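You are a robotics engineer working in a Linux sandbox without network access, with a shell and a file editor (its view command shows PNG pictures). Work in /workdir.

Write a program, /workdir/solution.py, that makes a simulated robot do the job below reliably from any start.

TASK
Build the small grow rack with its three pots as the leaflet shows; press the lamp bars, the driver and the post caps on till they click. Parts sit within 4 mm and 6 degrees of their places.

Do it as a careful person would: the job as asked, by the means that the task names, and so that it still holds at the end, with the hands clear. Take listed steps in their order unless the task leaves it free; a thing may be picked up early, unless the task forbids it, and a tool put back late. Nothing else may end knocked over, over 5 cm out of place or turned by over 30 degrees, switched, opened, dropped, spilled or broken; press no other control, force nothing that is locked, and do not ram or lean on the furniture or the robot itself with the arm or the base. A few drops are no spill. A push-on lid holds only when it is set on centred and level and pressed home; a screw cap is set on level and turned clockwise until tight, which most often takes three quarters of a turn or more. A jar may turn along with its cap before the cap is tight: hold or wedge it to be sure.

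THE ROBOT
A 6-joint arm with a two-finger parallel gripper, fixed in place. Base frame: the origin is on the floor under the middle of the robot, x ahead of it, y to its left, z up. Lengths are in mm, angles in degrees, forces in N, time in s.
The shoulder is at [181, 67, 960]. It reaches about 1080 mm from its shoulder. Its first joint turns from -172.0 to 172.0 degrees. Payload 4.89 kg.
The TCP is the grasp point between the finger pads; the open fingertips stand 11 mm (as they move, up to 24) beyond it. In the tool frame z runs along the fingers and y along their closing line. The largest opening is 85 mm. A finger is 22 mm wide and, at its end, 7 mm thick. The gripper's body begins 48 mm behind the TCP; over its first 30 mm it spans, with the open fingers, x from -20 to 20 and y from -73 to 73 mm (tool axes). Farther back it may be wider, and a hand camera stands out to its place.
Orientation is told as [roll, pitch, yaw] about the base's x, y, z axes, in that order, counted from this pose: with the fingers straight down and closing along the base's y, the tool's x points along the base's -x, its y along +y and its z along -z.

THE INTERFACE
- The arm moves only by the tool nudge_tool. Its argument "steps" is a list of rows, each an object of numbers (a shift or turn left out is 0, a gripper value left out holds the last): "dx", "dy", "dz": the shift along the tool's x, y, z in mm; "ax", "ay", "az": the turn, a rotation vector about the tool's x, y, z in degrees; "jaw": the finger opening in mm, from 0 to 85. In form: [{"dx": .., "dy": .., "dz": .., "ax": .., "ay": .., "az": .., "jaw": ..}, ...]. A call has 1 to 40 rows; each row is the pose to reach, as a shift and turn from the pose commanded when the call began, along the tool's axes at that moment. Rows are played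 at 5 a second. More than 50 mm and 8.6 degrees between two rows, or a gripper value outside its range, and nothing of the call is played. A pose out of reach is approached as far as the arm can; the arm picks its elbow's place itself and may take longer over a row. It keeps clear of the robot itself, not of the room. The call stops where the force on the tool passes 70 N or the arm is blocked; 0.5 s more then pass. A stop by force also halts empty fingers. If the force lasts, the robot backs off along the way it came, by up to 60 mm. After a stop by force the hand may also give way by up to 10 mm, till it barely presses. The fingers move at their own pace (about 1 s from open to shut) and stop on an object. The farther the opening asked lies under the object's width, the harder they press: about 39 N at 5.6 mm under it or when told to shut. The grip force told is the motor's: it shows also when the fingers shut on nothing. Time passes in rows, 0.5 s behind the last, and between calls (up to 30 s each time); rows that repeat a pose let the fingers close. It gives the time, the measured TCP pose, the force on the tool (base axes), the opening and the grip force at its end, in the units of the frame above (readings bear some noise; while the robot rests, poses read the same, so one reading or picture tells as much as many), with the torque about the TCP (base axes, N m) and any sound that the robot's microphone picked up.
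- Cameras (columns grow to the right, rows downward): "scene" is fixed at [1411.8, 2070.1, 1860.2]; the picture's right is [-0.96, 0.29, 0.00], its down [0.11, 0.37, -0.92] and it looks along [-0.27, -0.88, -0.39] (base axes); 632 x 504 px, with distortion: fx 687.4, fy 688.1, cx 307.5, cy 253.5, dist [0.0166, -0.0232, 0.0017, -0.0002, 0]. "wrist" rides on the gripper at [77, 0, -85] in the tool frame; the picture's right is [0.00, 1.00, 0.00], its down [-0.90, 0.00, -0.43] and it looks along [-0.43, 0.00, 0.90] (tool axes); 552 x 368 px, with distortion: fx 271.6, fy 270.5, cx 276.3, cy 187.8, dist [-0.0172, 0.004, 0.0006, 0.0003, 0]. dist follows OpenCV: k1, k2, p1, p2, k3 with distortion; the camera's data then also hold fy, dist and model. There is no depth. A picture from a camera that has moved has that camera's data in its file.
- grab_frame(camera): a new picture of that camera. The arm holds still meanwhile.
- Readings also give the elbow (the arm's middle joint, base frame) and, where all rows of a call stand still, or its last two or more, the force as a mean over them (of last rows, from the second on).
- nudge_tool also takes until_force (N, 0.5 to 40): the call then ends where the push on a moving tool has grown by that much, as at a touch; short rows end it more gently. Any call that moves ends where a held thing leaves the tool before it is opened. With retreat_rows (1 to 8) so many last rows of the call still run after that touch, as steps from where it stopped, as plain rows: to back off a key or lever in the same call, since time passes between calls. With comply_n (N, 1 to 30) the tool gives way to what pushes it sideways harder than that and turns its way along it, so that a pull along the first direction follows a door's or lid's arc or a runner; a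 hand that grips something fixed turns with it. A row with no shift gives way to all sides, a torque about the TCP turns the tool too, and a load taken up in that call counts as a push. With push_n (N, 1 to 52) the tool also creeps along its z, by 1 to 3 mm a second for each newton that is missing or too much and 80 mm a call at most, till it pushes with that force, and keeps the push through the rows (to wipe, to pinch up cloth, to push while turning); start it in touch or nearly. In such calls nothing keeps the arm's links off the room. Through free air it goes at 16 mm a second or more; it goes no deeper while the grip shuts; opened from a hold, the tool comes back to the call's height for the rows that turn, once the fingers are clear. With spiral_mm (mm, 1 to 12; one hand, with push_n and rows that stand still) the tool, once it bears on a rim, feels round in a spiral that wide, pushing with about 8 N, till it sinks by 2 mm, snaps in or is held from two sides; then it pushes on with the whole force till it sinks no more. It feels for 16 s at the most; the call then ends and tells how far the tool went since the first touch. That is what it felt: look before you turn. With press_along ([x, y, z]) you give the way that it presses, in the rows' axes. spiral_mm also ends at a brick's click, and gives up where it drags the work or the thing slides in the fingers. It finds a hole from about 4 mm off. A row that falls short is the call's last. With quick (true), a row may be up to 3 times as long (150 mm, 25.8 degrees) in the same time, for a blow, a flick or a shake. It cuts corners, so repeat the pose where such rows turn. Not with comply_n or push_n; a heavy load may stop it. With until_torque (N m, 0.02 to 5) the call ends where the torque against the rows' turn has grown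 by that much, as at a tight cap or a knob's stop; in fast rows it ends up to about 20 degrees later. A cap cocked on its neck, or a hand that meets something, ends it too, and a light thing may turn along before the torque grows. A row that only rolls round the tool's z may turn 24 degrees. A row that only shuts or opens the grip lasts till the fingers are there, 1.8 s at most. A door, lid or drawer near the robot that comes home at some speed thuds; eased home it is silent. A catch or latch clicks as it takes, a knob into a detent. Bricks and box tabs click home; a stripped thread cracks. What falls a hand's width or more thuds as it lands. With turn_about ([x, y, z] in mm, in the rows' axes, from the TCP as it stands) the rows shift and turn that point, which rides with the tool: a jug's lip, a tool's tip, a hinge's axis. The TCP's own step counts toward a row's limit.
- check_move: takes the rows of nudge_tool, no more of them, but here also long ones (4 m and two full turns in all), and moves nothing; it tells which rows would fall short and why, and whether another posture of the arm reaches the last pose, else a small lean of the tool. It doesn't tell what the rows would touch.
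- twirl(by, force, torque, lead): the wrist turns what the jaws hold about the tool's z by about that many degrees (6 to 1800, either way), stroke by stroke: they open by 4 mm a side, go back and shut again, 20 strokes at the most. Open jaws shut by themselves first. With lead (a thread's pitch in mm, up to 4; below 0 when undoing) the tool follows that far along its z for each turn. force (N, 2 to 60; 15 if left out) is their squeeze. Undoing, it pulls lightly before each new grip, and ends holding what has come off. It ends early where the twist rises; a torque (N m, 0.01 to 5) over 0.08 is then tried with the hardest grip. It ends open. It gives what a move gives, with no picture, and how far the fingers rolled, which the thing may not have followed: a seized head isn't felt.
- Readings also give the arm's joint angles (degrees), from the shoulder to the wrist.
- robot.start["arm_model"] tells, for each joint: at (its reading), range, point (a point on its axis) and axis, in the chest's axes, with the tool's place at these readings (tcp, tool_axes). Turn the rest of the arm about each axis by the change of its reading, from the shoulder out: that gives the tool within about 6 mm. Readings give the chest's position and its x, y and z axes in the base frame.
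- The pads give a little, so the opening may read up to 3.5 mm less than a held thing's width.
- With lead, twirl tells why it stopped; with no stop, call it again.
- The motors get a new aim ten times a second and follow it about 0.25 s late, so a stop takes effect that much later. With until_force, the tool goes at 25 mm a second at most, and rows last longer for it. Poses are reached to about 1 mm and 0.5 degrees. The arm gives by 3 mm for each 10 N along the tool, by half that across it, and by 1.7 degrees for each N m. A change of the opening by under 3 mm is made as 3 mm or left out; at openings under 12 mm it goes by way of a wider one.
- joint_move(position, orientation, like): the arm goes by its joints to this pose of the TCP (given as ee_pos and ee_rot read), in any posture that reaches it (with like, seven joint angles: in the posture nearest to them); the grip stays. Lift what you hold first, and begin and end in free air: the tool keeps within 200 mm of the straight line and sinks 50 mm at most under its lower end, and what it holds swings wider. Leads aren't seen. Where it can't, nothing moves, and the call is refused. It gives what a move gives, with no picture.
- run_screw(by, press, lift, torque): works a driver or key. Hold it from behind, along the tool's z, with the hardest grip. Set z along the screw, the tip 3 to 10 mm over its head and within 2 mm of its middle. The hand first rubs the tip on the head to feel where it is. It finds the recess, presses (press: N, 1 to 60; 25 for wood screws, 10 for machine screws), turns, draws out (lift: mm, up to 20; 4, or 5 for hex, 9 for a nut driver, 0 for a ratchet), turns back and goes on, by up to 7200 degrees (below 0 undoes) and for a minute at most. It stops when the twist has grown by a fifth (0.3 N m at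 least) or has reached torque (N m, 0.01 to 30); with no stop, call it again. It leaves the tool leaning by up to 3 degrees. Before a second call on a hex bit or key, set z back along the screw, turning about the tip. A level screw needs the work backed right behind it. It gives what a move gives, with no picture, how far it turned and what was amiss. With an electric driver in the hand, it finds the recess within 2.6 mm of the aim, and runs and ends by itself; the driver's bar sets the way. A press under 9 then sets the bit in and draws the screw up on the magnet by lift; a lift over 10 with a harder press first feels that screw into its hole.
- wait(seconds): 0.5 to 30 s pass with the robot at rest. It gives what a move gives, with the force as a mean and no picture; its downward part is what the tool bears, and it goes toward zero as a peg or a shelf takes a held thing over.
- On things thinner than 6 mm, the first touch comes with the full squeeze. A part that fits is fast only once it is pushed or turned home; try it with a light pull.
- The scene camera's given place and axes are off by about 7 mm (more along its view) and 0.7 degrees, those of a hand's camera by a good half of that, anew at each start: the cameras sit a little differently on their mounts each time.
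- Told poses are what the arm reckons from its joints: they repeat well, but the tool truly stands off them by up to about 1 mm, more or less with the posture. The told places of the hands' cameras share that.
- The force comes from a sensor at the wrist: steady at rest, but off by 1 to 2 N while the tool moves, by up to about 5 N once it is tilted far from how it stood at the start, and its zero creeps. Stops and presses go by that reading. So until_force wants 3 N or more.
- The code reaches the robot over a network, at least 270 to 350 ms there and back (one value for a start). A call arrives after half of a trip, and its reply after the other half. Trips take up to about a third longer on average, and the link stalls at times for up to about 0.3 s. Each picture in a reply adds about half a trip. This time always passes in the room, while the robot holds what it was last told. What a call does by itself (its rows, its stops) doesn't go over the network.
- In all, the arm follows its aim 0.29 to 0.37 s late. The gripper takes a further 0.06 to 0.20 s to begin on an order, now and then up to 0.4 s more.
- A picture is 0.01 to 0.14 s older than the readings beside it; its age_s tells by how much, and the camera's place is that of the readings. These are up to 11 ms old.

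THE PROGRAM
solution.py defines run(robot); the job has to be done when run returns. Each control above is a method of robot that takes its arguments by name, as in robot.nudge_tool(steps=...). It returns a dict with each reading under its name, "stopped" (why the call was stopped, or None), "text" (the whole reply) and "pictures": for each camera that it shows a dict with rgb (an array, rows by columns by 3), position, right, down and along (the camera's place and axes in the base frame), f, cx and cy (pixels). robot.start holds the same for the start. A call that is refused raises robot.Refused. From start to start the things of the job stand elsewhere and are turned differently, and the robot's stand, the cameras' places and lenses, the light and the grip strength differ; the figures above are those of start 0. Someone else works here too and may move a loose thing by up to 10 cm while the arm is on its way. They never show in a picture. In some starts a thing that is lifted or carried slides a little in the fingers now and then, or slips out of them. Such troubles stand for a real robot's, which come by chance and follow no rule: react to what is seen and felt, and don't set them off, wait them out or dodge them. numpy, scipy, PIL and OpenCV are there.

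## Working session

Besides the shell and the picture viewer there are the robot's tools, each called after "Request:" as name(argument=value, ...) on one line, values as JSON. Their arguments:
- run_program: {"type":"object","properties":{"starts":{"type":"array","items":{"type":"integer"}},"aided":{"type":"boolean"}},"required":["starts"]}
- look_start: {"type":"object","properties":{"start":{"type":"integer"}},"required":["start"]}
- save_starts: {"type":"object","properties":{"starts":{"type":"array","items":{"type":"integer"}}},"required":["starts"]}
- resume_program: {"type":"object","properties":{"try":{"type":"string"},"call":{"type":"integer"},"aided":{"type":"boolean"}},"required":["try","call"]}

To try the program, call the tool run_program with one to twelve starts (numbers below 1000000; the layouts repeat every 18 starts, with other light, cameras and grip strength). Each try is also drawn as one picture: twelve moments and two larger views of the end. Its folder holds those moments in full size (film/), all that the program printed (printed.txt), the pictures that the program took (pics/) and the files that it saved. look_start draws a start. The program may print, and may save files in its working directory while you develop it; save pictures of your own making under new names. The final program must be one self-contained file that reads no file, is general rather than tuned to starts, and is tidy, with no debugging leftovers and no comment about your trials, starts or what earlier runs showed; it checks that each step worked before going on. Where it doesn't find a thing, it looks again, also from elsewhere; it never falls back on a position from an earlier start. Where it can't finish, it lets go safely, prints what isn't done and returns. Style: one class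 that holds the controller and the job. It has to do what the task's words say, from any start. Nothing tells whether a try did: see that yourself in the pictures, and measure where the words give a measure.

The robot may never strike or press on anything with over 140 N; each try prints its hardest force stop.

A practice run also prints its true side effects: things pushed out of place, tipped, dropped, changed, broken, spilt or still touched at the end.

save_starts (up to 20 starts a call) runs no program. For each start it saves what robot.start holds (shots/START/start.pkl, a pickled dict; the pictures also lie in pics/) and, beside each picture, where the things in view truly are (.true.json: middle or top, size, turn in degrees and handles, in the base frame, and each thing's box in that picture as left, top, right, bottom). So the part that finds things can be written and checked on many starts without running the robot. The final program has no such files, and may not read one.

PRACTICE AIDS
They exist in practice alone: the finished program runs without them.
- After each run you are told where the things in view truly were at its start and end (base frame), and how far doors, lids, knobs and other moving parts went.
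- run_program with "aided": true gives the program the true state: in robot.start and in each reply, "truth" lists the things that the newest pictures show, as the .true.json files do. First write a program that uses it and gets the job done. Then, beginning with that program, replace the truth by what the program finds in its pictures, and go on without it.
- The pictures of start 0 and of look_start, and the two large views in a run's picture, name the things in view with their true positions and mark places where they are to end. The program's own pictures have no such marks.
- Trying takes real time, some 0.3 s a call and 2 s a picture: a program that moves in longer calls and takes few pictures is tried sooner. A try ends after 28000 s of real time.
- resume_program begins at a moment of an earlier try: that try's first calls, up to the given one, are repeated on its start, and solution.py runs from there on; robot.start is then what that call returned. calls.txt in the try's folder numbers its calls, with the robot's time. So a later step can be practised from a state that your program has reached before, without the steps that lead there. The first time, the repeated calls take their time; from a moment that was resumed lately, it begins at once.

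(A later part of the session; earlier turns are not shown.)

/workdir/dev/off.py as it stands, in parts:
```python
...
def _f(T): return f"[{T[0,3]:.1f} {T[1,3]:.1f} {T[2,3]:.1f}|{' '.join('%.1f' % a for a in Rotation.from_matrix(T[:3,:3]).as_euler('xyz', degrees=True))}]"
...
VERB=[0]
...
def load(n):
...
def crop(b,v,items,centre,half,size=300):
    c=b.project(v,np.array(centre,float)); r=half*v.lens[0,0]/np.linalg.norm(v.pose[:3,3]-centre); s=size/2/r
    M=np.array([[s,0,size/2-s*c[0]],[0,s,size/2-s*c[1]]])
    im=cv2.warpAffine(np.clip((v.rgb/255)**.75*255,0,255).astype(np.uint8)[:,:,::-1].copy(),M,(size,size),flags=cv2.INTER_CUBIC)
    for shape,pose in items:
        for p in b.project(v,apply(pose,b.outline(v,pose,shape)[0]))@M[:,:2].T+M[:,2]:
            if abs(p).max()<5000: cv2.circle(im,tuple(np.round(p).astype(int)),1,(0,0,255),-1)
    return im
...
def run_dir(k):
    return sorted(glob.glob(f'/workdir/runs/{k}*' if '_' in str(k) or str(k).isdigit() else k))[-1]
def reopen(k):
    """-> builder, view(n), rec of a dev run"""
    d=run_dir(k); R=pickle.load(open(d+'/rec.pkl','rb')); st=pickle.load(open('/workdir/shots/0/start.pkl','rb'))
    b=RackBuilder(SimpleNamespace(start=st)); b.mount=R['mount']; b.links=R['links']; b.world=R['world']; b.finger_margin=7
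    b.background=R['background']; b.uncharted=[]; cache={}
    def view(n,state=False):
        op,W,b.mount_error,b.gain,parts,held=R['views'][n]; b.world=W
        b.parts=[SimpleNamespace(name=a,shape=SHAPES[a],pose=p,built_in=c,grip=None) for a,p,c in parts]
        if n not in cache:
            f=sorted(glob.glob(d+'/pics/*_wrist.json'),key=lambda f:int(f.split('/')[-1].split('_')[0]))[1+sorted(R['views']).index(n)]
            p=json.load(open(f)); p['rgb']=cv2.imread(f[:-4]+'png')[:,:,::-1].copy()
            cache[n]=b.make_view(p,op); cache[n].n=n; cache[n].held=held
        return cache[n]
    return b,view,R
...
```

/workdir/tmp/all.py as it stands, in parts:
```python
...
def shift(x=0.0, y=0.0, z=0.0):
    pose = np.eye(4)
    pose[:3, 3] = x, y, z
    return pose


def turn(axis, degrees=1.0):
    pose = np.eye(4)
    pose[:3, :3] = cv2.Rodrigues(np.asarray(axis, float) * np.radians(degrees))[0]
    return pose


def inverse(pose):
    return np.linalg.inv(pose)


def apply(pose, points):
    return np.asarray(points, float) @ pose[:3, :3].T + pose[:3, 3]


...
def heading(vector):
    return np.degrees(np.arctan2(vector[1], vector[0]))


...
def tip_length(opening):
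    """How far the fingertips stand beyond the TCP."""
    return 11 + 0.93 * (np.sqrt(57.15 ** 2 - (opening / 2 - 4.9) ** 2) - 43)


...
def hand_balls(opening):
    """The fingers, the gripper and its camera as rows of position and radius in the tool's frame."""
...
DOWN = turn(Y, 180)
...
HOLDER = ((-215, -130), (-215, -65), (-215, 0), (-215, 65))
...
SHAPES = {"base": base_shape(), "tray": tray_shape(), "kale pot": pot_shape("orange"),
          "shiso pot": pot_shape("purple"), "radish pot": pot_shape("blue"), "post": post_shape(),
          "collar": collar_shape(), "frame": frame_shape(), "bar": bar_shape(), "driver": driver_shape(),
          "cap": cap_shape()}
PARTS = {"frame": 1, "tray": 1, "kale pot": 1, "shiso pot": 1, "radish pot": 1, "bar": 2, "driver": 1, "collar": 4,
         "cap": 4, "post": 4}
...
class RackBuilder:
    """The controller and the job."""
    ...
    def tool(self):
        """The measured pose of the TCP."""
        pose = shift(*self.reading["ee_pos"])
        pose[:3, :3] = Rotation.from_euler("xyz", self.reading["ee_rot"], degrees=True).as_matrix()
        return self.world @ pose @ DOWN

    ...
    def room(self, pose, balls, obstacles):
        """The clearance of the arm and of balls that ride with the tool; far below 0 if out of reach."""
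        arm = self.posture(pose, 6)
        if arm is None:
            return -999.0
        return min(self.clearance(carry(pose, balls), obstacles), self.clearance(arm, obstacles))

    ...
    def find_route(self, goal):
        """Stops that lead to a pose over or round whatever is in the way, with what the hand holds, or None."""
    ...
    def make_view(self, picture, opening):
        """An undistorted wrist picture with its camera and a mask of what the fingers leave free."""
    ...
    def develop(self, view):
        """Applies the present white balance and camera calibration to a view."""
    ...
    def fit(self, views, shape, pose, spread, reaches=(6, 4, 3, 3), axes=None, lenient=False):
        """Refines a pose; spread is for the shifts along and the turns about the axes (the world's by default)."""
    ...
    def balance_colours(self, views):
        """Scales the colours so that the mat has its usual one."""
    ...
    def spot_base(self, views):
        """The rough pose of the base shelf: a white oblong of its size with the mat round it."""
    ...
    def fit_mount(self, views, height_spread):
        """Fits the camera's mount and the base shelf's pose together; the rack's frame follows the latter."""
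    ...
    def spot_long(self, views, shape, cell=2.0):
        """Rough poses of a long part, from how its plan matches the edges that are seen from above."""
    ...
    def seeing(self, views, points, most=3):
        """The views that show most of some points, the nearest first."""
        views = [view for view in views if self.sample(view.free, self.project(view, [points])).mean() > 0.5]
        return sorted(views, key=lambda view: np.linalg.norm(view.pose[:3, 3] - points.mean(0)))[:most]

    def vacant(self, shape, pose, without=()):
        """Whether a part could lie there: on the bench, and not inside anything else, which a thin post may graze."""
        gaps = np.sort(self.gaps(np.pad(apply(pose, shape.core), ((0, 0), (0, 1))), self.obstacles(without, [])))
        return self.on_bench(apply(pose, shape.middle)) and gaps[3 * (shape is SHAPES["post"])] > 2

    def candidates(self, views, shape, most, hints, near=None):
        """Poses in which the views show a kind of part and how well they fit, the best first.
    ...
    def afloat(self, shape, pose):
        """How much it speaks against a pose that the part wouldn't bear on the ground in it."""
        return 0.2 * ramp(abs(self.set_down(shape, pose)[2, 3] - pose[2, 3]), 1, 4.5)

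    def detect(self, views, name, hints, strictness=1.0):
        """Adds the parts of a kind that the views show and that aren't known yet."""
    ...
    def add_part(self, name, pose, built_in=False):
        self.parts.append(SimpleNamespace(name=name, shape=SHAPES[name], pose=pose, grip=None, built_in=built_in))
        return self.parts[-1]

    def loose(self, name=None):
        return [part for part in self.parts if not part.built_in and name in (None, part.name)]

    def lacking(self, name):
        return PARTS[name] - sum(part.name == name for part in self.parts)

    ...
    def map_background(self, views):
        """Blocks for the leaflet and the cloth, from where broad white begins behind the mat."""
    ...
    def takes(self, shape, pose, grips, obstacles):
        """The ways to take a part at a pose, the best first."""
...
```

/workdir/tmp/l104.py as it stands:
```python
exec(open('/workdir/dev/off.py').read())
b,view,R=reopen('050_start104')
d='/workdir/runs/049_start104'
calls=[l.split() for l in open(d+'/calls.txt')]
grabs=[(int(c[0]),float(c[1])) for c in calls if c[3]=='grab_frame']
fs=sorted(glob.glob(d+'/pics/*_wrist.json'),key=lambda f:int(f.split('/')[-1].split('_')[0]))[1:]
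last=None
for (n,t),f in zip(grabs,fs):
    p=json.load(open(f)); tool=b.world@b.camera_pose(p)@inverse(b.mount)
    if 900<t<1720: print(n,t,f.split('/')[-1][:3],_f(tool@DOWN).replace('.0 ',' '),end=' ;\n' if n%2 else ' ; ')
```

```bash
cd /workdir; export OMP_NUM_THREADS=1 OPENBLAS_NUM_THREADS=1; cat > tmp/p104b.py <<'E'
exec(open('/workdir/dev/off.py').read())
b,view,R=reopen('050_start104')
v=view(381)
a,c=sorted(b.loose('bar'),key=lambda p:-p.pose[1,3])
b.reading=dict(b.reading); b.reading['width']=0
b.commanded=inverse(b.world)@v.tool
a.pose=shift(0.8,-130.1,7.6); c.pose=shift(0,-159,7)
b.strictness=0.88
self=b
for part in (a,c):
    shape, obstacles = part.shape, self.obstacles([part])
    for yaw, y, twist in product((0, 180), (0, 6, -6), (0, 180)):
        frame = shift(*apply(part.pose, shape.middle)) @ turn(Z, heading(part.pose[:3, 0]) + yaw)
        start = frame @ shift(-shape.size / 2 - 18, y, tip_length(0) + 1) @ turn(Z, twist) @ DOWN
        way = 43 * frame[:3, 0]
        pushed = shift(*0.84 * way) @ part.pose
        r=[round(self.room(pose, hand_balls(0), obstacles),1) for pose in (start, shift(*way) @ start)]
        up=shift(z=30)@start
        print(part is a,_f(start@DOWN),r,self.vacant(shape, pushed, [part]),len(self.takes(shape, pushed, shape.spare_grips, obstacles)),'up',round(self.room(up,hand_balls(0),self.obstacles()),1),min(r)>0 and self.find_route(up) is not None)
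E
time python3 tmp/p104b.py
```

```text
True [-127.2 -130.1 40.6|0.0 -0.0 0.0] [np.float64(-3.3), np.float64(5.1)] True 4 up -11.9 False
True [-127.2 -130.1 40.6|0.0 -0.0 180.0] [np.float64(-3.3), np.float64(5.1)] True 4 up -11.9 False
True [-127.2 -124.1 40.6|0.0 -0.0 0.0] [np.float64(-8.8), np.float64(9.6)] True 4 up -16.8 False
True [-127.2 -124.1 40.6|0.0 -0.0 180.0] [np.float64(-8.8), np.float64(9.6)] True 4 up -16.8 False
True [-127.2 -136.1 40.6|0.0 -0.0 0.0] [np.float64(2.4), np.float64(-0.9)] True 4 up -6.4 False
True [-127.2 -136.1 40.6|0.0 -0.0 180.0] [np.float64(2.4), np.float64(-0.9)] True 4 up -6.4 False
True [128.8 -130.1 40.6|0.0 -0.0 180.0] [np.float64(-2.1), np.float64(5.1)] True 4 up -12.6 False
True [128.8 -130.1 40.6|0.0 -0.0 -0.0] [np.float64(-2.1), np.float64(5.1)] True 4 up -12.6 False
True [128.8 -136.1 40.6|0.0 -0.0 180.0] [np.float64(3.8), np.float64(-0.9)] True 4 up -7.0 False
True [128.8 -136.1 40.6|0.0 -0.0 -0.0] [np.float64(3.8), np.float64(-0.9)] True 4 up -7.0 False
True [128.8 -124.1 40.6|0.0 -0.0 180.0] [np.float64(-7.8), np.float64(9.6)] True 4 up -17.4 False
True [128.8 -124.1 40.6|0.0 -0.0 -0.0] [np.float64(-7.8), np.float64(9.6)] True 4 up -17.4 False
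False [-128.0 -159.0 40.0|0.0 -0.0 0.0] [np.float64(12.9), np.float64(5.1)] True 6 up 15.9 True
False [-128.0 -159.0 40.0|0.0 -0.0 180.0] [np.float64(12.9), np.float64(5.1)] True 6 up 15.9 True
False [-128.0 -153.0 40.0|0.0 -0.0 0.0] [np.float64(9.5), np.float64(-0.9)] True 6 up 9.9 False
False [-128.0 -153.0 40.0|0.0 -0.0 180.0] [np.float64(9.5), np.float64(-0.9)] True 6 up 9.9 False
False [-128.0 -165.0 40.0|0.0 -0.0 0.0] [np.float64(16.0), np.float64(9.0)] True 6 up 21.8 True
False [-128.0 -165.0 40.0|0.0 -0.0 180.0] [np.float64(16.0), np.float64(9.0)] True 6 up 21.8 True
False [128.0 -159.0 40.0|0.0 -0.0 180.0] [np.float64(11.4), np.float64(5.1)] True 6 up 15.6 True
False [128.0 -159.0 40.0|0.0 -0.0 -0.0] [np.float64(11.4), np.float64(5.1)] True 6 up 15.6 True
False [128.0 -165.0 40.0|0.0 -0.0 180.0] [np.float64(15.1), np.float64(9.0)] True 6 up 21.6 True
False [128.0 -165.0 40.0|0.0 -0.0 -0.0] [np.float64(15.1), np.float64(9.0)] True 6 up 21.6 True
False [128.0 -153.0 40.0|0.0 -0.0 180.0] [np.float64(8.2), np.float64(-0.9)] True 6 up 9.7 False
False [128.0 -153.0 40.0|0.0 -0.0 -0.0] [np.float64(8.2), np.float64(-0.9)] True 6 up 9.7 False
real	0m2.397s
user	0m2.317s
sys	0m0.075s
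```

```bash
cd /workdir; export OMP_NUM_THREADS=1 OPENBLAS_NUM_THREADS=1; cat > tmp/l104b.py <<'E'
exec(open('/workdir/dev/off.py').read())
b,view,R=reopen('050_start104')
view(381)
d='/workdir/runs/049_start104'
calls=[l.split() for l in open(d+'/calls.txt')]
grabs=[(int(c[0]),float(c[1])) for c in calls if c[3]=='grab_frame']
fs=sorted(glob.glob(d+'/pics/*_wrist.json'),key=lambda f:int(f.split('/')[-1].split('_')[0]))[1:]
b.parts=[b.parts[0]]
sh=SHAPES['bar']
for (n,t),f in zip(grabs,fs):
    if t>1000: break
    p=json.load(open(f)); p['rgb']=cv2.imread(f[:-4]+'png')[:,:,::-1].copy()
    v=b.make_view(p,85)
    pose=shift(-3,-163,7)
    if b.seeing([v],apply(pose,sh.core)):
        q,met=b.fit([v],sh,pose,(5,5,0.1,0.1,0.1,2),(8,6,4,3))
        if met>0.75: print(n,int(t),np.round(q[:2,3]),round(heading(q[:3,0]),1),end=' ; ')
E
python3 tmp/l104b.py
```

```text
6 8 [  -5. -166.] 0.2 ; 10 15 [  -6. -167.] 0.2 ; 16 27 [  -6. -167.] 0.2 ; 27 51 [  -5. -166.] 0.2 ; 29 54 [  -5. -167.] 0.3 ; 31 58 [  -5. -168.] 0.2 ; 37 78 [  -6. -165.] 0.3 ; 39 81 [  -7. -166.] 0.1 ; 93 229 [  -2. -160.] -0.2 ; 95 234 [  -1. -160.] -0.1 ; 117 281 [  -1. -160.] -0.1 ; 147 349 [  -1. -160.] -0.2 ; 149 354 [  -1. -160.] -0.0 ; 153 364 [  -2. -158.] -0.1 ; 164 384 [  -1. -160.] -0.1 ; 173 406 [  -1. -160.] -0.1 ; 175 410 [   0. -161.] -0.0 ; 181 420 [  -0. -159.] -0.1 ; 185 427 [  -1. -161.] -0.1 ; 187 429 [  -1. -161.] -0.2 ; 206 476 [  -2. -159.] -0.1 ; 208 481 [  -1. -161.] -0.1 ; 216 500 [  -0. -161.] -0.1 ; 218 505 [  -1. -159.] -0.1 ; 227 528 [  -1. -159.] -0.1 ; 229 533 [  -1. -161.] -0.1 ; 246 572 [  -2. -161.] -0.1 ; 250 583 [  -1. -162.] -0.1 ; 258 602 [   0. -161.] -0.1 ; 260 604 [  -0. -161.] -0.1 ; 267 622 [  -1. -161.] -0.2 ; 308 721 [  -0. -159.] -0.1 ; 317 745 [  -1. -159.] -0.1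 ; 339 802 [  -2. -161.] -0.1 ; 356 841 [  -1. -161.] -0.1 ; 363 859 [  -1. -161.] -0.2 ; 408 967 [  -1. -160.] -0.2 ; 410 971 [  -1. -159.] -0.1 ; 412 976 [  -0. -160.] -0.1 ; 414 981 [  -0. -160.] -0.1 ; 416 985 [  -0. -160.] 0.0 ; 419 997 [   0. -159.] -0.1 ; 
```

```bash
cd /workdir; export OMP_NUM_THREADS=1 OPENBLAS_NUM_THREADS=1; sed -i 's/if 900<t<1720/if 75<t<235/' tmp/l104.py; python3 tmp/l104.py | sed 's/\.[0-9]//g' | tr '\n' ' '; echo; grep -n "=====\|PLAN\|INSPECT\|^parts" runs/050_start104/log.txt | head -9 | cut -c1-700
```

```text
37 78 047 [388 -91 203|-0 0 169] ; 39 81 049 [185 89 204|-0 0 159] ; 41 84 052 [-74 89 204|-0 0 159] ; 43 91 055 [-414 -121 190|-0 -9 25] ; 45 98 058 [-65 137 104|0 -4 34] ; 47 101 060 [-46 143 78|-0 -4 100] ; 49 109 063 [-69 125 39|-0 25 -129] ; 51 117 066 [-69 134 72|0 -19 45] ; 53 119 068 [-69 134 72|0 -19 45] ; 55 122 070 [-52 147 51|-0 -19 74] ; 57 125 073 [-37 130 72|0 -19 119] ; 60 155 077 [-49 124 38|2 -36 89] ; 64 161 082 [-50 137 40|2 -36 89] ; 66 168 084 [-80 -190 55|0 54 0] ; 73 182 093 [431 -5 136|-0 -4 34] ; 75 187 095 [493 -4 136|-0 -4 144] ; 77 190 098 [451 47 103|0 25 110] ; 80 198 101 [474 -22 50|1 2 21] ; 84 205 106 [473 -21 45|1 2 21] ; 86 212 109 [-0 41 79|2 -0 -179] ; 93 229 117 [-31 -22 164|-0 -4 35] ; 95 234 119 [30 -21 164|0 -4 144] ; 
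46:parts base [0.0 0.0 0.0|0.0 0.0 0.0] frame [-428.8 -90.0 -1.3|-0.1 -0.0 6.6] tray [461.6 17.3 -4.1|-0.7 2.3 20.7] kale pot [285.5 45.7 0.7|-0.1 0.7 -2.1] shiso pot [311.8 -121.6 0.9|0.8 -1.3 67.8] radish pot [272.9 -30.8 1.2|-0.3 -1.0 18.7] bar [2.0 -130.1 9.3|2.0 -0.6 0.2] bar [-3.7 -167.3 10.5|0.7 -0.2 0.3] driver [197.2 56.3 29.4|62.5 89.0 62.0] collar [330.9 -215.1 0.9|-0.1 0.5 -0.0] collar [209.5 0.5 0.8|-2.0 -0.5 0.1] collar [201.7 -69.2 0.2|-2.4 -1.5 -0.2] collar [209.0 -119.4 0.8|1.4 1.2 90.4] cap [-154.3 -125.5 -0.1|1.3 2.6 0.1] cap [223.8 -223.4 2.5|88.6 0.8 2.6] cap [127.8 -217.0 -0.3|2.5 2.2 -0.1] cap [-48.9 153.9 -4.7|24.2 5.5 1.5] post [-215.0 -65.0 0.0|0.0 0.0 0.0] post [-2
64:INSPECT cap [-50.9 153.1 9.1|-178.2 1.3 1.8]
65:PLAN 12.31 [14.9 0.0 -12.7|0.0 -35.0 0.0] [-50.9 153.1 9.1|178.7 1.8 -88.3] [165.8 -122.6 10.0|120.0 -90.0 0.0] 35.6 35.6
83:===== tray [0.0 0.0 24.0|0.0 0.0 0.0]
93:INSPECT tray [457.3 17.2 -1.8|1.5 2.7 21.3]
94:PLAN 1.25 [-0.0 -41.0 30.1|180.0 0.0 180.0] [457.3 17.2 -1.8|1.5 2.7 21.3] [0.0 0.0 24.0|0.0 0.0 180.0] 18.5 18.5
119:===== kale pot [-75.1 0.6 28.0|0.0 0.0 -0.0]
128:INSPECT kale pot [284.6 46.7 -0.2|0.0 0.0 -3.1]
129:PLAN 0.04 [-0.0 0.0 42.4|180.0 0.0 180.0] [284.6 46.7 -0.2|0.0 -0.0 86.9] [-75.1 0.6 28.0|0.0 -0.0 90.0] 68 68
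```

```bash
cd /workdir; export OMP_NUM_THREADS=1 OPENBLAS_NUM_THREADS=1; grep -n "pic\|candidates" runs/050_start104/log.txt | head -32 | cut -c1-260 | tr '\n' ' ' | cut -c1-2500; cat > tmp/l104c.py <<'E'
exec(open('/workdir/dev/off.py').read())
b,view,R=reopen('050_start104')
view(381)
d='/workdir/runs/049_start104'
calls=[l.split() for l in open(d+'/calls.txt')]
grabs=[(int(c[0]),float(c[1])) for c in calls if c[3]=='grab_frame']
fs=sorted(glob.glob(d+'/pics/*_wrist.json'),key=lambda f:int(f.split('/')[-1].split('_')[0]))[1:]
V={}
for (n,t),f in zip(grabs,fs):
    if n<100:
        p=json.load(open(f)); p['rgb']=cv2.imread(f[:-4]+'png')[:,:,::-1].copy()
        V[n]=b.make_view(p,85); print(n,np.round(V[n].tool[:3,3]),end=' ')
b.parts=[b.parts[0]]
vs=[V[n] for n in (25,27,29,31,33,35)]
VERB[0]=1
for name in ('frame','tray','bar'): b.detect(vs,name,[],1.2)
print([(p.name,_f(p.pose)) for p in b.parts])
cv2.imwrite('tmp/a.png',np.hstack([np.clip(V[n].rgb,0,255).astype(np.uint8)[:,:,::-1] for n in (29,66,93)]))
E
echo; python3 tmp/l104c.py
```

```text
2:  #2 pic 4:  #4 pic 6:  #6 pic 8:  #8 pic 10:  #10 pic 12:  #12 pic 14:  #14 pic 16:  #16 pic 18:  #18 pic 25:  #25 pic 27:  #27 pic 29:  #29 pic 31:  #31 pic 33:  #33 pic 35:  #35 pic 36:candidates [-428.8 -90.0 -1.3|-0.1 -0.0 6.6] 0.74 [-410.1 -88.7 1.2|-0.9 1.1 6.3] 0.33 [8.4 -138.1 6.0|1.4 -0.1 0.2] 0.26 [-20.1 -138.3 5.9|2.3 0.3 0.5] 0.17 37:candidates [461.6 17.3 -4.1|-0.7 2.3 20.7] 0.71 [426.7 3.0 -0.3|-0.8 -0.9 19.5] 0.5 [397.0 -10.4 3.4|-2.3 -1.2 19.6] 0.38 [389.0 -13.5 3.6|-2.1 -1.4 19.7] 0.38 38:candidates [285.5 45.7 0.7|-0.1 0.7 -2.1] 0.86 [285.4 45.8 0.7|0.0 0.7 -2.1] 0.85 [285.8 61.6 0.4|-0.8 1.3 -2.6] 0.49 [287.9 22.4 21.8|83.2 0.4 179.6] 0.38 39:candidates [311.8 -121.6 0.9|0.8 -1.3 67.8] 0.73 [311.5 -121.5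 0.8|1.1 -1.1 67.7] 0.72 [312.6 -121.9 1.1|-0.2 -1.3 67.4] 0.72 [318.2 -101.5 22.8|83.1 -1.0 -15.4] 0.28 40:candidates [272.9 -30.8 1.2|-0.3 -1.0 18.7] 0.92 [273.0 -30.8 1.2|-0.3 -1.1 18.7] 0.92 [272.9 -30.8 1.2|-0.2 -1.0 18.8] 0.92 [251.1 -37.8 22.0|83.6 0.8 113.5] 0.46 41:candidates [2.0 -130.1 9.3|2.0 -0.6 0.2] 0.83 [-3.7 -167.3 10.5|0.7 -0.2 0.3] 0.67 [5.7 -123.7 22.9|83.5 -2.5 -0.5] 0.53 [-97.4 -130.4 7.6|1.1 -1.5 -0.3] 0.49 [-423.8 -94.7 1.2|7.1 -0.6 6.4] 0.42 [239.3 173.5 -3.9|4.9 -1.1 1.1] 0.41 42:candidates [197.2 56.3 29.4|62.5 89.0 62.0] 1.0 [211.1 72.0 -0.7|-0.2 0.1 89.9] 1.0 43:candidates [330.9 -215.1 0.9|-0.1 0.5 -0.0] 0.94 [209.5 0.5 0.8|-2.0 -0.5 0.1] 0.89 [209.6 0.6 0.7|-2.0 -0.5 0.1] 0.88 [209.5 0.5 0.9|-1.8 -0.7 0.1] 0.87 [209.1 1.1 1.1|2.1 -0.1 60.0] 0.86 [209.7 1.5 1.8|4.7 -1.3 -0.7] 0.84 [201.7 -69.2 0.2|-2.4 -1.5 -0.2]  44:candidates [-154.3 -125.5 -0.1|1.3 2.6 0.1] 0.99 [-154.3 -125.5 -0.1|1.1 2.4 0.2] 0.97 [-154.9 -125.0 1.3|13.5 1.9 61.9] 0.92 [223.8 -223.4 2.5|88.6 0.8 2.6] 0.86 [127.8 -217.0 -0.3|2.5 2.2 -0.1] 0.83 [127.8 -217.1 -0.2|2.5 2.3 -0.2] 0.82 [-48.9 153.9 -4.7| 45:candidates [-215.0 -65.0 0.0|0.0 0.0 0.0] 1.0 [-215.0 0.0 0.0|0.0 0.0 0.0] 1.0 [-215.0 65.0 0.0|0.0 0.0 0.0] 1.0 [-215.0 -130.0 0.0|0.0 0.0 0.0] 0.94 [441.4 -44.3 3.5|-2.0 88.5 23.0] 0.44 [368.3 -60.4 10.9|178.2 87.8 -164.3] 0.38 [-563.5 -128.6 5.1|-1.0 87. 48:  #37 pic 50:  #39 pic 52:  #41 pic 53:candidates [-51.4 153.6 -6.3|3.3 2.8 -0.4] 0.96 [-51.6 153.6 -6.1|4.5 1.2 30.6] 0.96 [-50.8 153.7 -6.3|2.1 2.8 -60.0] 0.95 56:  #43 pic 58:  #45 pic 60:  #47 pic 

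2 [ 496. -272.  295.] 4 [ 336. -223.  295.] 6 [ 171. -230.  295.] 8 [ -2. -28. 173.] 10 [ 20.   7. 165.] 12 [-10.  21. 117.] 14 [-19. -22. 112.] 16 [-25.   6. 165.] 18 [ -2.   2. 109.] 25 [ 420. -138.  248.] 27 [ 210. -137.  248.] 29 [  -0. -136.  247.] 31 [ -51. -132.  192.] 33 [-420. -136.  248.] 35 [-133.  -65.  285.] 37 [388. -91. 204.] 39 [186.  89. 204.] 41 [-75.  89. 205.] 43 [-415. -121.  191.] 45 [-66. 137. 105.] 47 [-47. 144.  79.] 49 [-69. 126.  39.] 51 [-69. 134.  72.] 53 [-69. 134.  72.] 55 [-52. 147.  52.] 57 [-37. 131.  73.] 60 [-49. 125.  38.] 64 [-50. 137.  41.] 66 [ -81. -190.   56.] 73 [432.  -6. 136.] 75 [493.  -4. 136.] 77 [451.  47. 104.] 80 [475. -22.  50.] 84 [473. -22.  46.] 86 [-1. 41. 79.] 93 [-31. -23. 165.] 95 [ 31. -21. 164.] 97 [272.  36. 117.] 99 [300.  37. 117.] candidates [-429.0 -90.1 -1.7|-0.2 -0.0 6.5] 0.7 [-410.0 -88.8 1.2|-1.2 1.3 6.3] 0.28 [8.7 -138.5 6.5|1.7 0.0 0.3] 0.23 [60.9 -146.8 9.1|0.4 0.9 163.6] 0.18
candidates [459.3 14.3 -0.4|-1.8 2.9 20.9] 0.9 [426.5 2.3 0.7|-1.3 -0.6 19.6] 0.56 [388.7 -13.9 4.0|-3.4 0.5 20.0] 0.38 [400.8 -7.1 1.0|-1.7 -1.7 18.9] 0.33
candidates [2.4 -130.4 10.7|1.6 -0.8 0.1] 0.73 [-3.5 -167.1 11.5|1.6 -0.1 0.3] 0.64 [283.4 175.1 -2.8|7.3 -1.0 1.1] 0.43 [7.8 -124.1 25.5|84.3 -2.7 -0.6] 0.42 [-97.9 -130.6 9.3|0.9 -0.3 -0.2] 0.4 [320.7 176.7 -3.0|7.4 -0.3 1.7] 0.4
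[('base', '[0.0 -0.1 -0.0|0.0 0.0 0.1]'), ('frame', '[-429.0 -90.1 -1.7|-0.2 -0.0 6.5]'), ('tray', '[459.3 14.3 -0.4|-1.8 2.9 20.9]'), ('bar', '[2.4 -130.4 10.7|1.6 -0.8 0.1]'), ('bar', '[-3.5 -167.1 11.5|1.6 -0.1 0.3]')]
```

View /workdir/tmp/a.png

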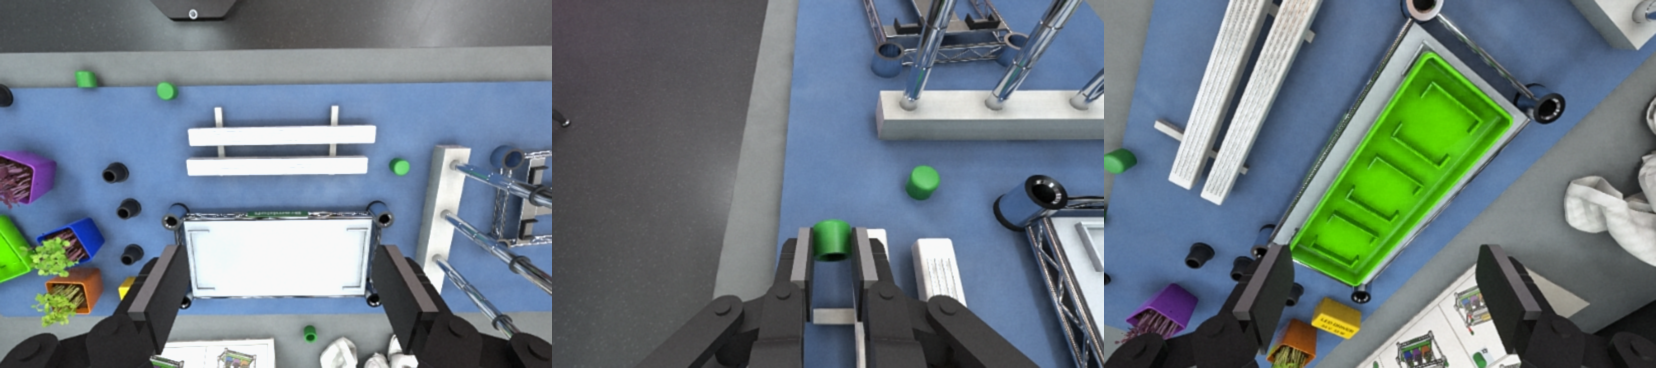

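```bash
cd /workdir; export OMP_NUM_THREADS=1 OPENBLAS_NUM_THREADS=1; cat > dev/replay.py <<'E'
exec(open('/workdir/dev/off.py').read())
def replay(run, z=None):
    """calibrates a builder from the pictures of a run without a log; -> builder, views by call number"""
    d=run_dir(run); st=pickle.load(open('/workdir/shots/0/start.pkl','rb'))
    b=RackBuilder(SimpleNamespace(start=st))
    calls=[l.split() for l in open(d+'/calls.txt')]
    grabs=[int(c[0]) for c in calls if c[3]=='grab_frame']
    fs=sorted(glob.glob(d+'/pics/*_wrist.json'),key=lambda f:int(f.split('/')[-1].split('_')[0]))[1:]
    def V(n):
        f=fs[grabs.index(n)]; p=json.load(open(f)); p['rgb']=cv2.imread(f[:-4]+'png')[:,:,::-1].copy()
        v=b.make_view(p,85); v.n=n; return v
    views=[V(n) for n in grabs[:3]]
    b.balance_colours(views); pose=b.spot_base(views)
    pose,met=b.fit(views, SHAPES["base"], pose, (15, 15, 15, 0.01, 0.01, 4), (14, 10, 6, 4, 3))
    b.world=inverse(pose)
    views=[V(n) for n in grabs[3:9]]
    b.fit_mount(views,10)
    if z is not None: b.world=shift(z=z-b.world[2,3])@b.world
    b.finger_margin=7
    for v in views: b.develop(v)
    b.fit_mount(views,0.2)
    return b,V,grabs
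E
cat > tmp/l104d.py <<'E'
exec(open('/workdir/dev/replay.py').read())
z=pickle.load(open('/workdir/runs/050_start104/rec.pkl','rb'))['world'][2,3]
for dz in (0,-0.4,0.4):
    b,V,grabs=replay('049_start104',z+dz)
    vs=[V(n) for n in grabs[9:15]]
    b.background=b.map_background(vs)
    for k,strict in enumerate((1.2,1.1)):
        if k: vs+=[V(n) for n in grabs[15:19]]
        for name in PARTS:
            VERB[0]=name=='bar'
            b.detect(vs,name,[shift(x, y) for x, y in HOLDER] * (name == "post"),strict)
        print(dz,k,[n for n in PARTS if b.lacking(n)],[_f(p.pose) for p in b.loose('bar')])
E
python3 tmp/l104d.py
```

```text
candidates [5.4 -131.4 16.3|3.0 -2.0 -0.2] 0.59 [-2.1 -167.4 13.6|1.1 -0.9 0.3] 0.58 [282.4 175.4 -3.2|6.5 -1.0 1.2] 0.44 [291.5 176.0 -3.1|7.3 -0.7 1.5] 0.42 [320.9 176.9 -2.9|7.2 -0.3 1.8] 0.39 [8.6 -124.4 26.9|85.1 -2.8 -0.6] 0.38
0 0 ['bar'] []
candidates [-424.0 -79.2 -3.2|-0.3 -1.0 6.3] 0.72 [5.4 -131.4 16.3|3.0 -2.0 -0.2] 0.59 [-2.1 -167.4 13.6|1.1 -0.9 0.3] 0.58 [-429.9 -70.1 1.8|89.5 -0.5 6.2] 0.56 [8.6 -124.4 26.9|85.1 -2.8 -0.6] 0.38 [294.9 181.5 -8.2|4.3 -5.8 -3.4] 0.35
0 1 [] ['[-424.0 -79.2 -3.2|-0.3 -1.0 6.3]', '[5.4 -131.4 16.3|3.0 -2.0 -0.2]']
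candidates [6.0 -131.6 17.2|3.3 -2.2 -0.2] 0.58 [-1.8 -167.4 14.2|1.2 -0.9 0.3] 0.56 [291.5 176.1 -3.3|6.9 -0.8 1.5] 0.43 [321.0 176.9 -2.9|7.2 -0.3 1.8] 0.39 [9.1 -124.6 27.6|85.5 -3.0 -0.6] 0.38 [-423.8 -96.0 1.7|5.9 -0.1 6.9] 0.37
-0.4 0 ['bar'] []
candidates [-424.0 -79.3 -3.4|-0.3 -1.1 6.3] 0.71 [-448.9 -81.9 -5.0|-0.4 0.6 6.6] 0.62 [6.0 -131.6 17.2|3.3 -2.2 -0.2] 0.58 [-1.8 -167.4 14.2|1.2 -0.9 0.3] 0.56 [-429.8 -70.1 1.6|89.5 -0.4 6.2] 0.56 [-449.0 -72.5 2.4|89.6 1.2 6.8] 0.45
-0.4 1 [] ['[-424.0 -79.3 -3.4|-0.3 -1.1 6.3]', '[6.0 -131.6 17.2|3.3 -2.2 -0.2]']
candidates [3.2 -130.7 12.5|2.5 -1.1 0.0] 0.65 [-2.9 -167.3 12.5|1.1 -0.4 0.3] 0.59 [282.3 175.3 -3.1|6.7 -1.0 1.2] 0.44 [291.5 176.0 -3.1|7.3 -0.7 1.5] 0.42 [320.8 176.8 -2.9|7.3 -0.3 1.8] 0.39 [7.3 -124.0 25.3|85.0 -2.5 -0.5] 0.38
0.4 0 ['bar'] ['[3.2 -130.7 12.5|2.5 -1.1 0.0]']
candidates [-424.0 -79.1 -2.8|-0.3 -1.2 6.3] 0.75 [-2.9 -167.3 12.5|1.1 -0.4 0.3] 0.59 [-429.9 -70.0 1.9|89.6 -0.4 6.3] 0.53 [292.2 191.6 -5.5|93.4 -4.9 -0.5] 0.36
0.4 1 [] ['[3.2 -130.7 12.5|2.5 -1.1 0.0]', '[-424.0 -79.1 -2.8|-0.3 -1.2 6.3]']
```

```bash
cd /workdir; export OMP_NUM_THREADS=1 OPENBLAS_NUM_THREADS=1; ls data | head -30 | tr '\n' ' '; ls dev | tr '\n' ' '; cat > dev/surv_all.py <<'E'
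# usage: surv_all.py out part nparts  -> first-survey scores of true and false candidates
exec(open('/workdir/dev/replay.py').read())
import os
out,part,nparts=sys.argv[1],int(sys.argv[2]),int(sys.argv[3])
if not os.path.exists('/workdir/tmp/truths.pkl'):
    pickle.dump({n:[(t.name,t.c,t.tilt) for t in load(n)[2]] for n in range(18)},open('/workdir/tmp/truths.pkl','wb'))
T=pickle.load(open('/workdir/tmp/truths.pkl','rb'))
runs={}
for d in sorted(glob.glob('/workdir/runs/0[2-9]*_start*')):
    s=int(d.split('start')[1]); k=d.split('/')[-1]
    calls=[l.split() for l in open(d+'/calls.txt')] if os.path.exists(d+'/calls.txt') else []
    g=[int(c[0]) for c in calls if c[3]=='grab_frame']
    if g[:15]==[2,4,6,8,10,12,14,16,18,25,27,29,31,33,35] and (s not in runs or k.startswith('049') or not runs[s].startswith('049')): runs[s]=k
res={}
for s,k in sorted(runs.items())[part::nparts]:
    d=run_dir(k)
    z=pickle.load(open(d+'/rec.pkl','rb'))['world'][2,3] if os.path.exists(d+'/rec.pkl') else -748.0
    try: b,V,grabs=replay(k,z)
    except Exception as e: print(k,e); continue
    vs=[V(n) for n in grabs[9:15]]
    b.background=b.map_background(vs)
    r={}
    for name in PARTS:
        shape=SHAPES[name]; truth=[c for n,c,t in T[s%18] if n==name]
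        c=b.candidates(vs,shape,12*PARTS[name],[shift(x, y) for x, y in HOLDER] * (name == "post"))
        best=[]
        for t in truth:
            near=[(m,p) for p,m in c if np.linalg.norm((apply(p,shape.middle)-t)[:2])<14]
            best.append(near[0][0] if near else 0)
            if near: b.add_part(name,near[0][1])
        false=[(m,_f(p)) for p,m in c if b.vacant(shape,p) and all(np.linalg.norm((apply(p,shape.middle)-t)[:2])>=14 for t in truth)]
        r[name]=(best,false[0] if false else (0,''))
    res[k]=r
pickle.dump(res,open(f'/workdir/tmp/{out}{part}.pkl','wb'))
E
cat > dev/surv_show.py <<'E'
import sys,pickle,glob,numpy as np
res={}
for f in glob.glob(f'/workdir/tmp/{sys.argv[1]}[0-9].pkl'): res.update(pickle.load(open(f,'rb')))
print(len(res))
for name in next(iter(res.values())):
    t=sorted((round(float(m),2),k[4:].replace('start','')) for k,r in res.items() for m in r[name][0])
    f=sorted(((round(float(r[name][1][0]),2),k[4:].replace('start',''),r[name][1][1]) for k,r in res.items()),reverse=True)
    a=np.array([x[0] for x in t])
    print(name,len(t),'pct',np.percentile(a,[5,10,25,50]).round(2),'low',' '.join(f'{m}@{k}' for m,k in t[:7]),'| false',' '.join(f'{m}@{k}{p.split("|")[0]}' for m,k,p in f[:4]))
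E
python3 dev/surv_all.py x 0 1000; (time python3 dev/surv_all.py old 0 2 & python3 dev/surv_all.py old 1 2; wait) 2>&1 | tail -5; python3 dev/surv_show.py old
```

```text
cal6.pkl p0.pkl p1.pkl p10.pkl p11.pkl p12.pkl p13.pkl p14.pkl p15.pkl p16.pkl p17.pkl p2.pkl p3.pkl p4.pkl p5.pkl p6.pkl p7.pkl p8.pkl p9.pkl s0.pkl s1.pkl s10.pkl s11.pkl s12.pkl s13.pkl s14.pkl s15.pkl s16.pkl s17.pkl s2.pkl ba.py base.py build.sh crop.py det.py ed.py fits.py geo.py job.py job_bars.py job_body.py job_drop.py job_drop2.py job_faults.py job_mess.py job_post.py job_post1.py job_posts.py job_prof.py lay.py lg.sh m1.py m2.py meas.py mess.py off.py plan.py replay.py res.py show.py stats.py tail.py truth.py <sys>:0: UserWarning: Gimbal lock detected. Setting third angle to zero since it is not possible to uniquely determine all angles.

real	4m31.514s
user	4m23.436s
sys	0m1.192s
65
frame 65 pct [0.61 0.63 0.66 0.69] low 0.0@1 0.6@45 0.6@6 0.61@86 0.63@5 0.63@62 0.63@70 | false 0.68@1[-385.5 -21.3 -2.8 0.4@19[-425.1 -92.0 -1.8 0.38@30[-395.1 -110.8 -0.5 0.36@24[-408.6 -68.9 0.1
tray 65 pct [0.71 0.74 0.75 0.81] low 0.0@1 0.68@13 0.68@55 0.71@15 0.72@36 0.73@68 0.74@19 | false 0.66@60[429.3 -0.5 0.2 0.65@1[384.7 -46.9 -0.6 0.64@54[509.5 -23.8 0.2 0.63@36[524.2 -21.2 -0.5
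kale pot 65 pct [0.79 0.8  0.85 0.91] low 0.76@86 0.78@14 0.78@62 0.79@50 0.8@22 0.8@68 0.8@70 | false 0.19@1[282.7 -2.7 -2.7 0.0@92 0.0@9 0.0@88
shiso pot 65 pct [0.73 0.74 0.78 0.82] low 0.0@1 0.58@48 0.72@104 0.73@27 0.73@60 0.74@24 0.74@45 | false 0.87@1[284.4 -136.2 0.8 0.0@92 0.0@9 0.0@88
radish pot 65 pct [0.79 0.8  0.86 0.91] low 0.0@1 0.71@36 0.73@0 0.79@19 0.79@62 0.79@64 0.8@54 | false 0.93@1[285.0 -45.7 1.5 0.0@92 0.0@9 0.0@88
bar 130 pct [0.59 0.72 0.81 0.87] low 0.0@1 0.0@1 0.51@56 0.51@92 0.55@24 0.57@104 0.58@104 | false 0.96@1[0.1 -185.4 7.6 0.61@54[274.3 191.0 -4.2 0.59@86[-425.5 -77.8 -0.5 0.58@24[255.9 150.1 -4.8
driver 65 pct [0.9  0.93 0.96 0.99] low 0.0@1 0.89@44 0.89@62 0.9@71 0.91@17 0.92@3 0.92@33 | false 1.0@1[209.7 69.5 -0.6 0.4@71[199.3 59.7 30.5 0.4@44[180.9 23.8 30.3 0.4@3[198.1 15.8 30.4
collar 260 pct [0.79 0.81 0.84 0.88] low 0.0@1 0.0@1 0.66@48 0.71@48 0.76@62 0.77@100 0.77@102 | false 0.91@1[204.1 -200.6 1.5 0.77@46[654.3 207.3 7.1 0.63@60[-720.7 107.4 14.6 0.58@31[-730.3 109.7 7.9
cap 20 pct [0.7  0.86 0.92 0.93] low 0.7@47 0.7@65 0.88@7 0.89@47 0.9@60 0.92@43 0.92@71 | false 1.0@6[159.5 104.7 -0.5 1.0@44[-203.6 97.3 0.3 1.0@24[160.0 105.8 4.4 0.99@88[-241.9 -201.3 0.5
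post 260 pct [0.94 1.   1.   1.  ] low 0.86@48 0.86@64 0.87@57 0.87@61 0.89@104 0.89@19 0.91@21 | false 0.9@84[-375.6 -201.9 10.8 0.87@104[-64.4 -121.5 13.1 0.8@65[-138.8 67.7 5.9 0.79@92[-144.3 -271.6 -2.1
```

```bash
cd /workdir; export OMP_NUM_THREADS=1 OPENBLAS_NUM_THREADS=1; cat > tmp/bars.py <<'E'
exec(open('/workdir/dev/replay.py').read())
import os
res={}
for f in glob.glob('/workdir/tmp/old[0-9].pkl'): res.update(pickle.load(open(f,'rb')))
T=pickle.load(open('/workdir/tmp/truths.pkl','rb'))
low=sorted((min(r['bar'][0]),k) for k,r in res.items() if not k.endswith('start1'))[:10]
ims=[]
for m0,k in low:
    d=run_dir(k); s=int(k.split('start')[1])
    z=pickle.load(open(d+'/rec.pkl','rb'))['world'][2,3] if os.path.exists(d+'/rec.pkl') else -748.0
    b,V,grabs=replay(k,z); vs=[V(n) for n in grabs[9:15]]; b.background=b.map_background(vs)
    shape=SHAPES['bar']; rough=b.spot_long(vs,shape)
    for t in [c for n,c,t in T[s%18] if n=='bar']:
        near=[p for p in rough if np.linalg.norm((apply(p,shape.middle)-t)[:2])<14 and p[2,2]>.9]
        if not near: print(k,'no rough',t); continue
        p=near[0]; views=b.seeing(vs,apply(p,shape.core))
        f1,m1=b.fit(views,shape,p,(6,6,3,2,2,6),(7,4,3,3))
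        f2,m2=b.fit(views,shape,p,(6,6,0.3,0.2,0.2,6),(7,4,3,3))
        print(k,np.round(t),[v.n for v in views],'free',_f(f1),round(m1,2),round(b.afloat(shape,f1),2),'| ground',_f(f2),round(m2,2))
        if m1-b.afloat(shape,f1)<0.6 and len(ims)<4: ims+=[crop(b,v,[(shape,f2)],t,130,400) for v in views[:2]]
cv2.imwrite('tmp/a.png',np.hstack(ims))
E
python3 tmp/bars.py 2>&1 | grep -v Gimbal
```

```text
040_start92 [   1. -130.   15.] [31, 29, 27] free [1.7 -129.9 9.4|3.6 -0.5 -0.0] 0.85 0.01 | ground [1.0 -130.1 7.2|0.1 0.0 0.1] 0.82
040_start92 [ -33. -256.    2.] [29, 27] free [-37.4 -256.4 -15.7|6.4 0.4 4.7] 0.67 0.2 | ground [-33.8 -256.4 -8.1|0.0 0.0 4.7] 0.43
033_start56 [   1. -130.   15.] [31, 29, 27] free [0.6 -130.0 8.2|1.6 -0.2 0.1] 0.86 0.0 | ground [0.2 -130.1 7.1|0.0 0.0 0.1] 0.85
033_start56 [ -33. -256.    2.] [29, 27] free [-37.6 -256.9 -14.9|4.2 -0.1 4.8] 0.56 0.2 | ground [-34.4 -256.6 -8.1|0.0 -0.0 4.9] 0.41
038_start24 [   0. -131.   15.] [31, 29, 27] free [1.8 -130.0 9.4|2.6 -0.5 0.2] 0.82 0.01 | ground [1.0 -130.1 7.2|0.1 0.0 0.4] 0.8
038_start24 [ -69. -247.    2.] [31, 29, 27] free [-68.2 -248.5 -4.5|-10.3 -0.1 -0.0] 0.45 0.03 | ground [-70.3 -247.6 -8.0|0.0 -0.0 0.7] 0.36
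049_start104 [   1. -130.   15.] [31, 29, 27] free [5.5 -131.4 16.4|3.1 -2.0 -0.2] 0.78 0.2 | ground [1.3 -130.0 7.2|0.0 0.0 0.5] 0.73
049_start104 [  -5. -166.   15.] [31, 29, 27] free [-2.0 -167.4 13.7|1.0 -0.9 0.3] 0.77 0.2 | ground [-4.7 -167.2 7.3|0.1 0.1 0.6] 0.7
033_start60 [   0. -131.   15.] [29, 27] free [0.6 -129.4 6.8|2.1 -0.1 -0.1] 0.9 0.0 | ground [0.6 -129.8 6.9|0.1 -0.0 -0.1] 0.89
033_start60 [ -69. -247.    2.] [31, 29, 27] free [-73.1 -248.8 -11.6|-0.1 0.5 0.2] 0.33 0.2 | ground [-70.7 -247.9 -8.1|0.0 0.0 0.5] 0.33
031_start38 [   1. -130.   15.] [29, 27] free [0.4 -129.8 6.8|2.5 -0.1 0.0] 0.92 0.0 | ground [0.4 -130.3 7.0|0.1 -0.0 0.0] 0.91
031_start38 [ -33. -256.    2.] [29, 27] free [-39.4 -257.0 -18.0|7.7 0.5 4.6] 0.65 0.2 | ground [-34.3 -256.2 -8.0|0.0 -0.0 4.9] 0.42
028_start6 [   0. -131.   15.] [31, 29, 27] free [0.1 -129.6 6.6|2.4 -0.1 -0.1] 0.87 0.0 | ground [0.2 -130.1 6.8|0.1 -0.1 -0.1] 0.86
028_start6 [ -69. -247.    2.] [31, 29, 27] free [-72.3 -244.8 -9.7|13.6 0.7 -0.4] 0.58 0.2 | ground [-70.7 -247.9 -8.1|0.0 0.0 0.4] 0.42
039_start5 [  -1. -130.   15.] [31, 29, 27] free [-0.2 -129.8 7.3|4.0 -0.2 -0.3] 0.81 0.0 | ground [-0.2 -130.5 7.0|0.1 -0.0 -0.2] 0.79
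039_start5 [  86. -255.    2.] [29, 27] free [84.9 -256.7 -21.9|11.3 0.6 1.2] 0.79 0.2 | ground [86.0 -256.5 -8.0|0.0 0.0 1.1] 0.4
033_start55 [  13. -140.   15.] [29, 27] free [12.8 -139.2 8.3|-4.1 0.3 177.1] 0.87 0.0 | ground [12.6 -139.7 7.2|-0.1 -0.0 177.2] 0.81
033_start55 [ -98. -247.    0.] [31, 29, 35] free [-98.8 -247.3 -9.5|-2.4 0.5 3.7] 0.78 0.1 | ground [-98.6 -246.5 -8.3|-0.1 0.0 3.8] 0.77
030_start20 [   1. -130.   15.] [31, 29, 27] free [-0.2 -129.8 7.2|2.7 -0.2 -0.2] 0.87 0.0 | ground [-0.1 -130.3 7.0|0.1 -0.0 -0.1] 0.86
030_start20 [ -33. -256.    2.] [29, 27] free [-41.3 -257.7 -21.3|8.6 0.5 4.6] 0.73 0.2 | ground [-35.0 -256.6 -8.1|0.0 -0.0 5.0] 0.4
```

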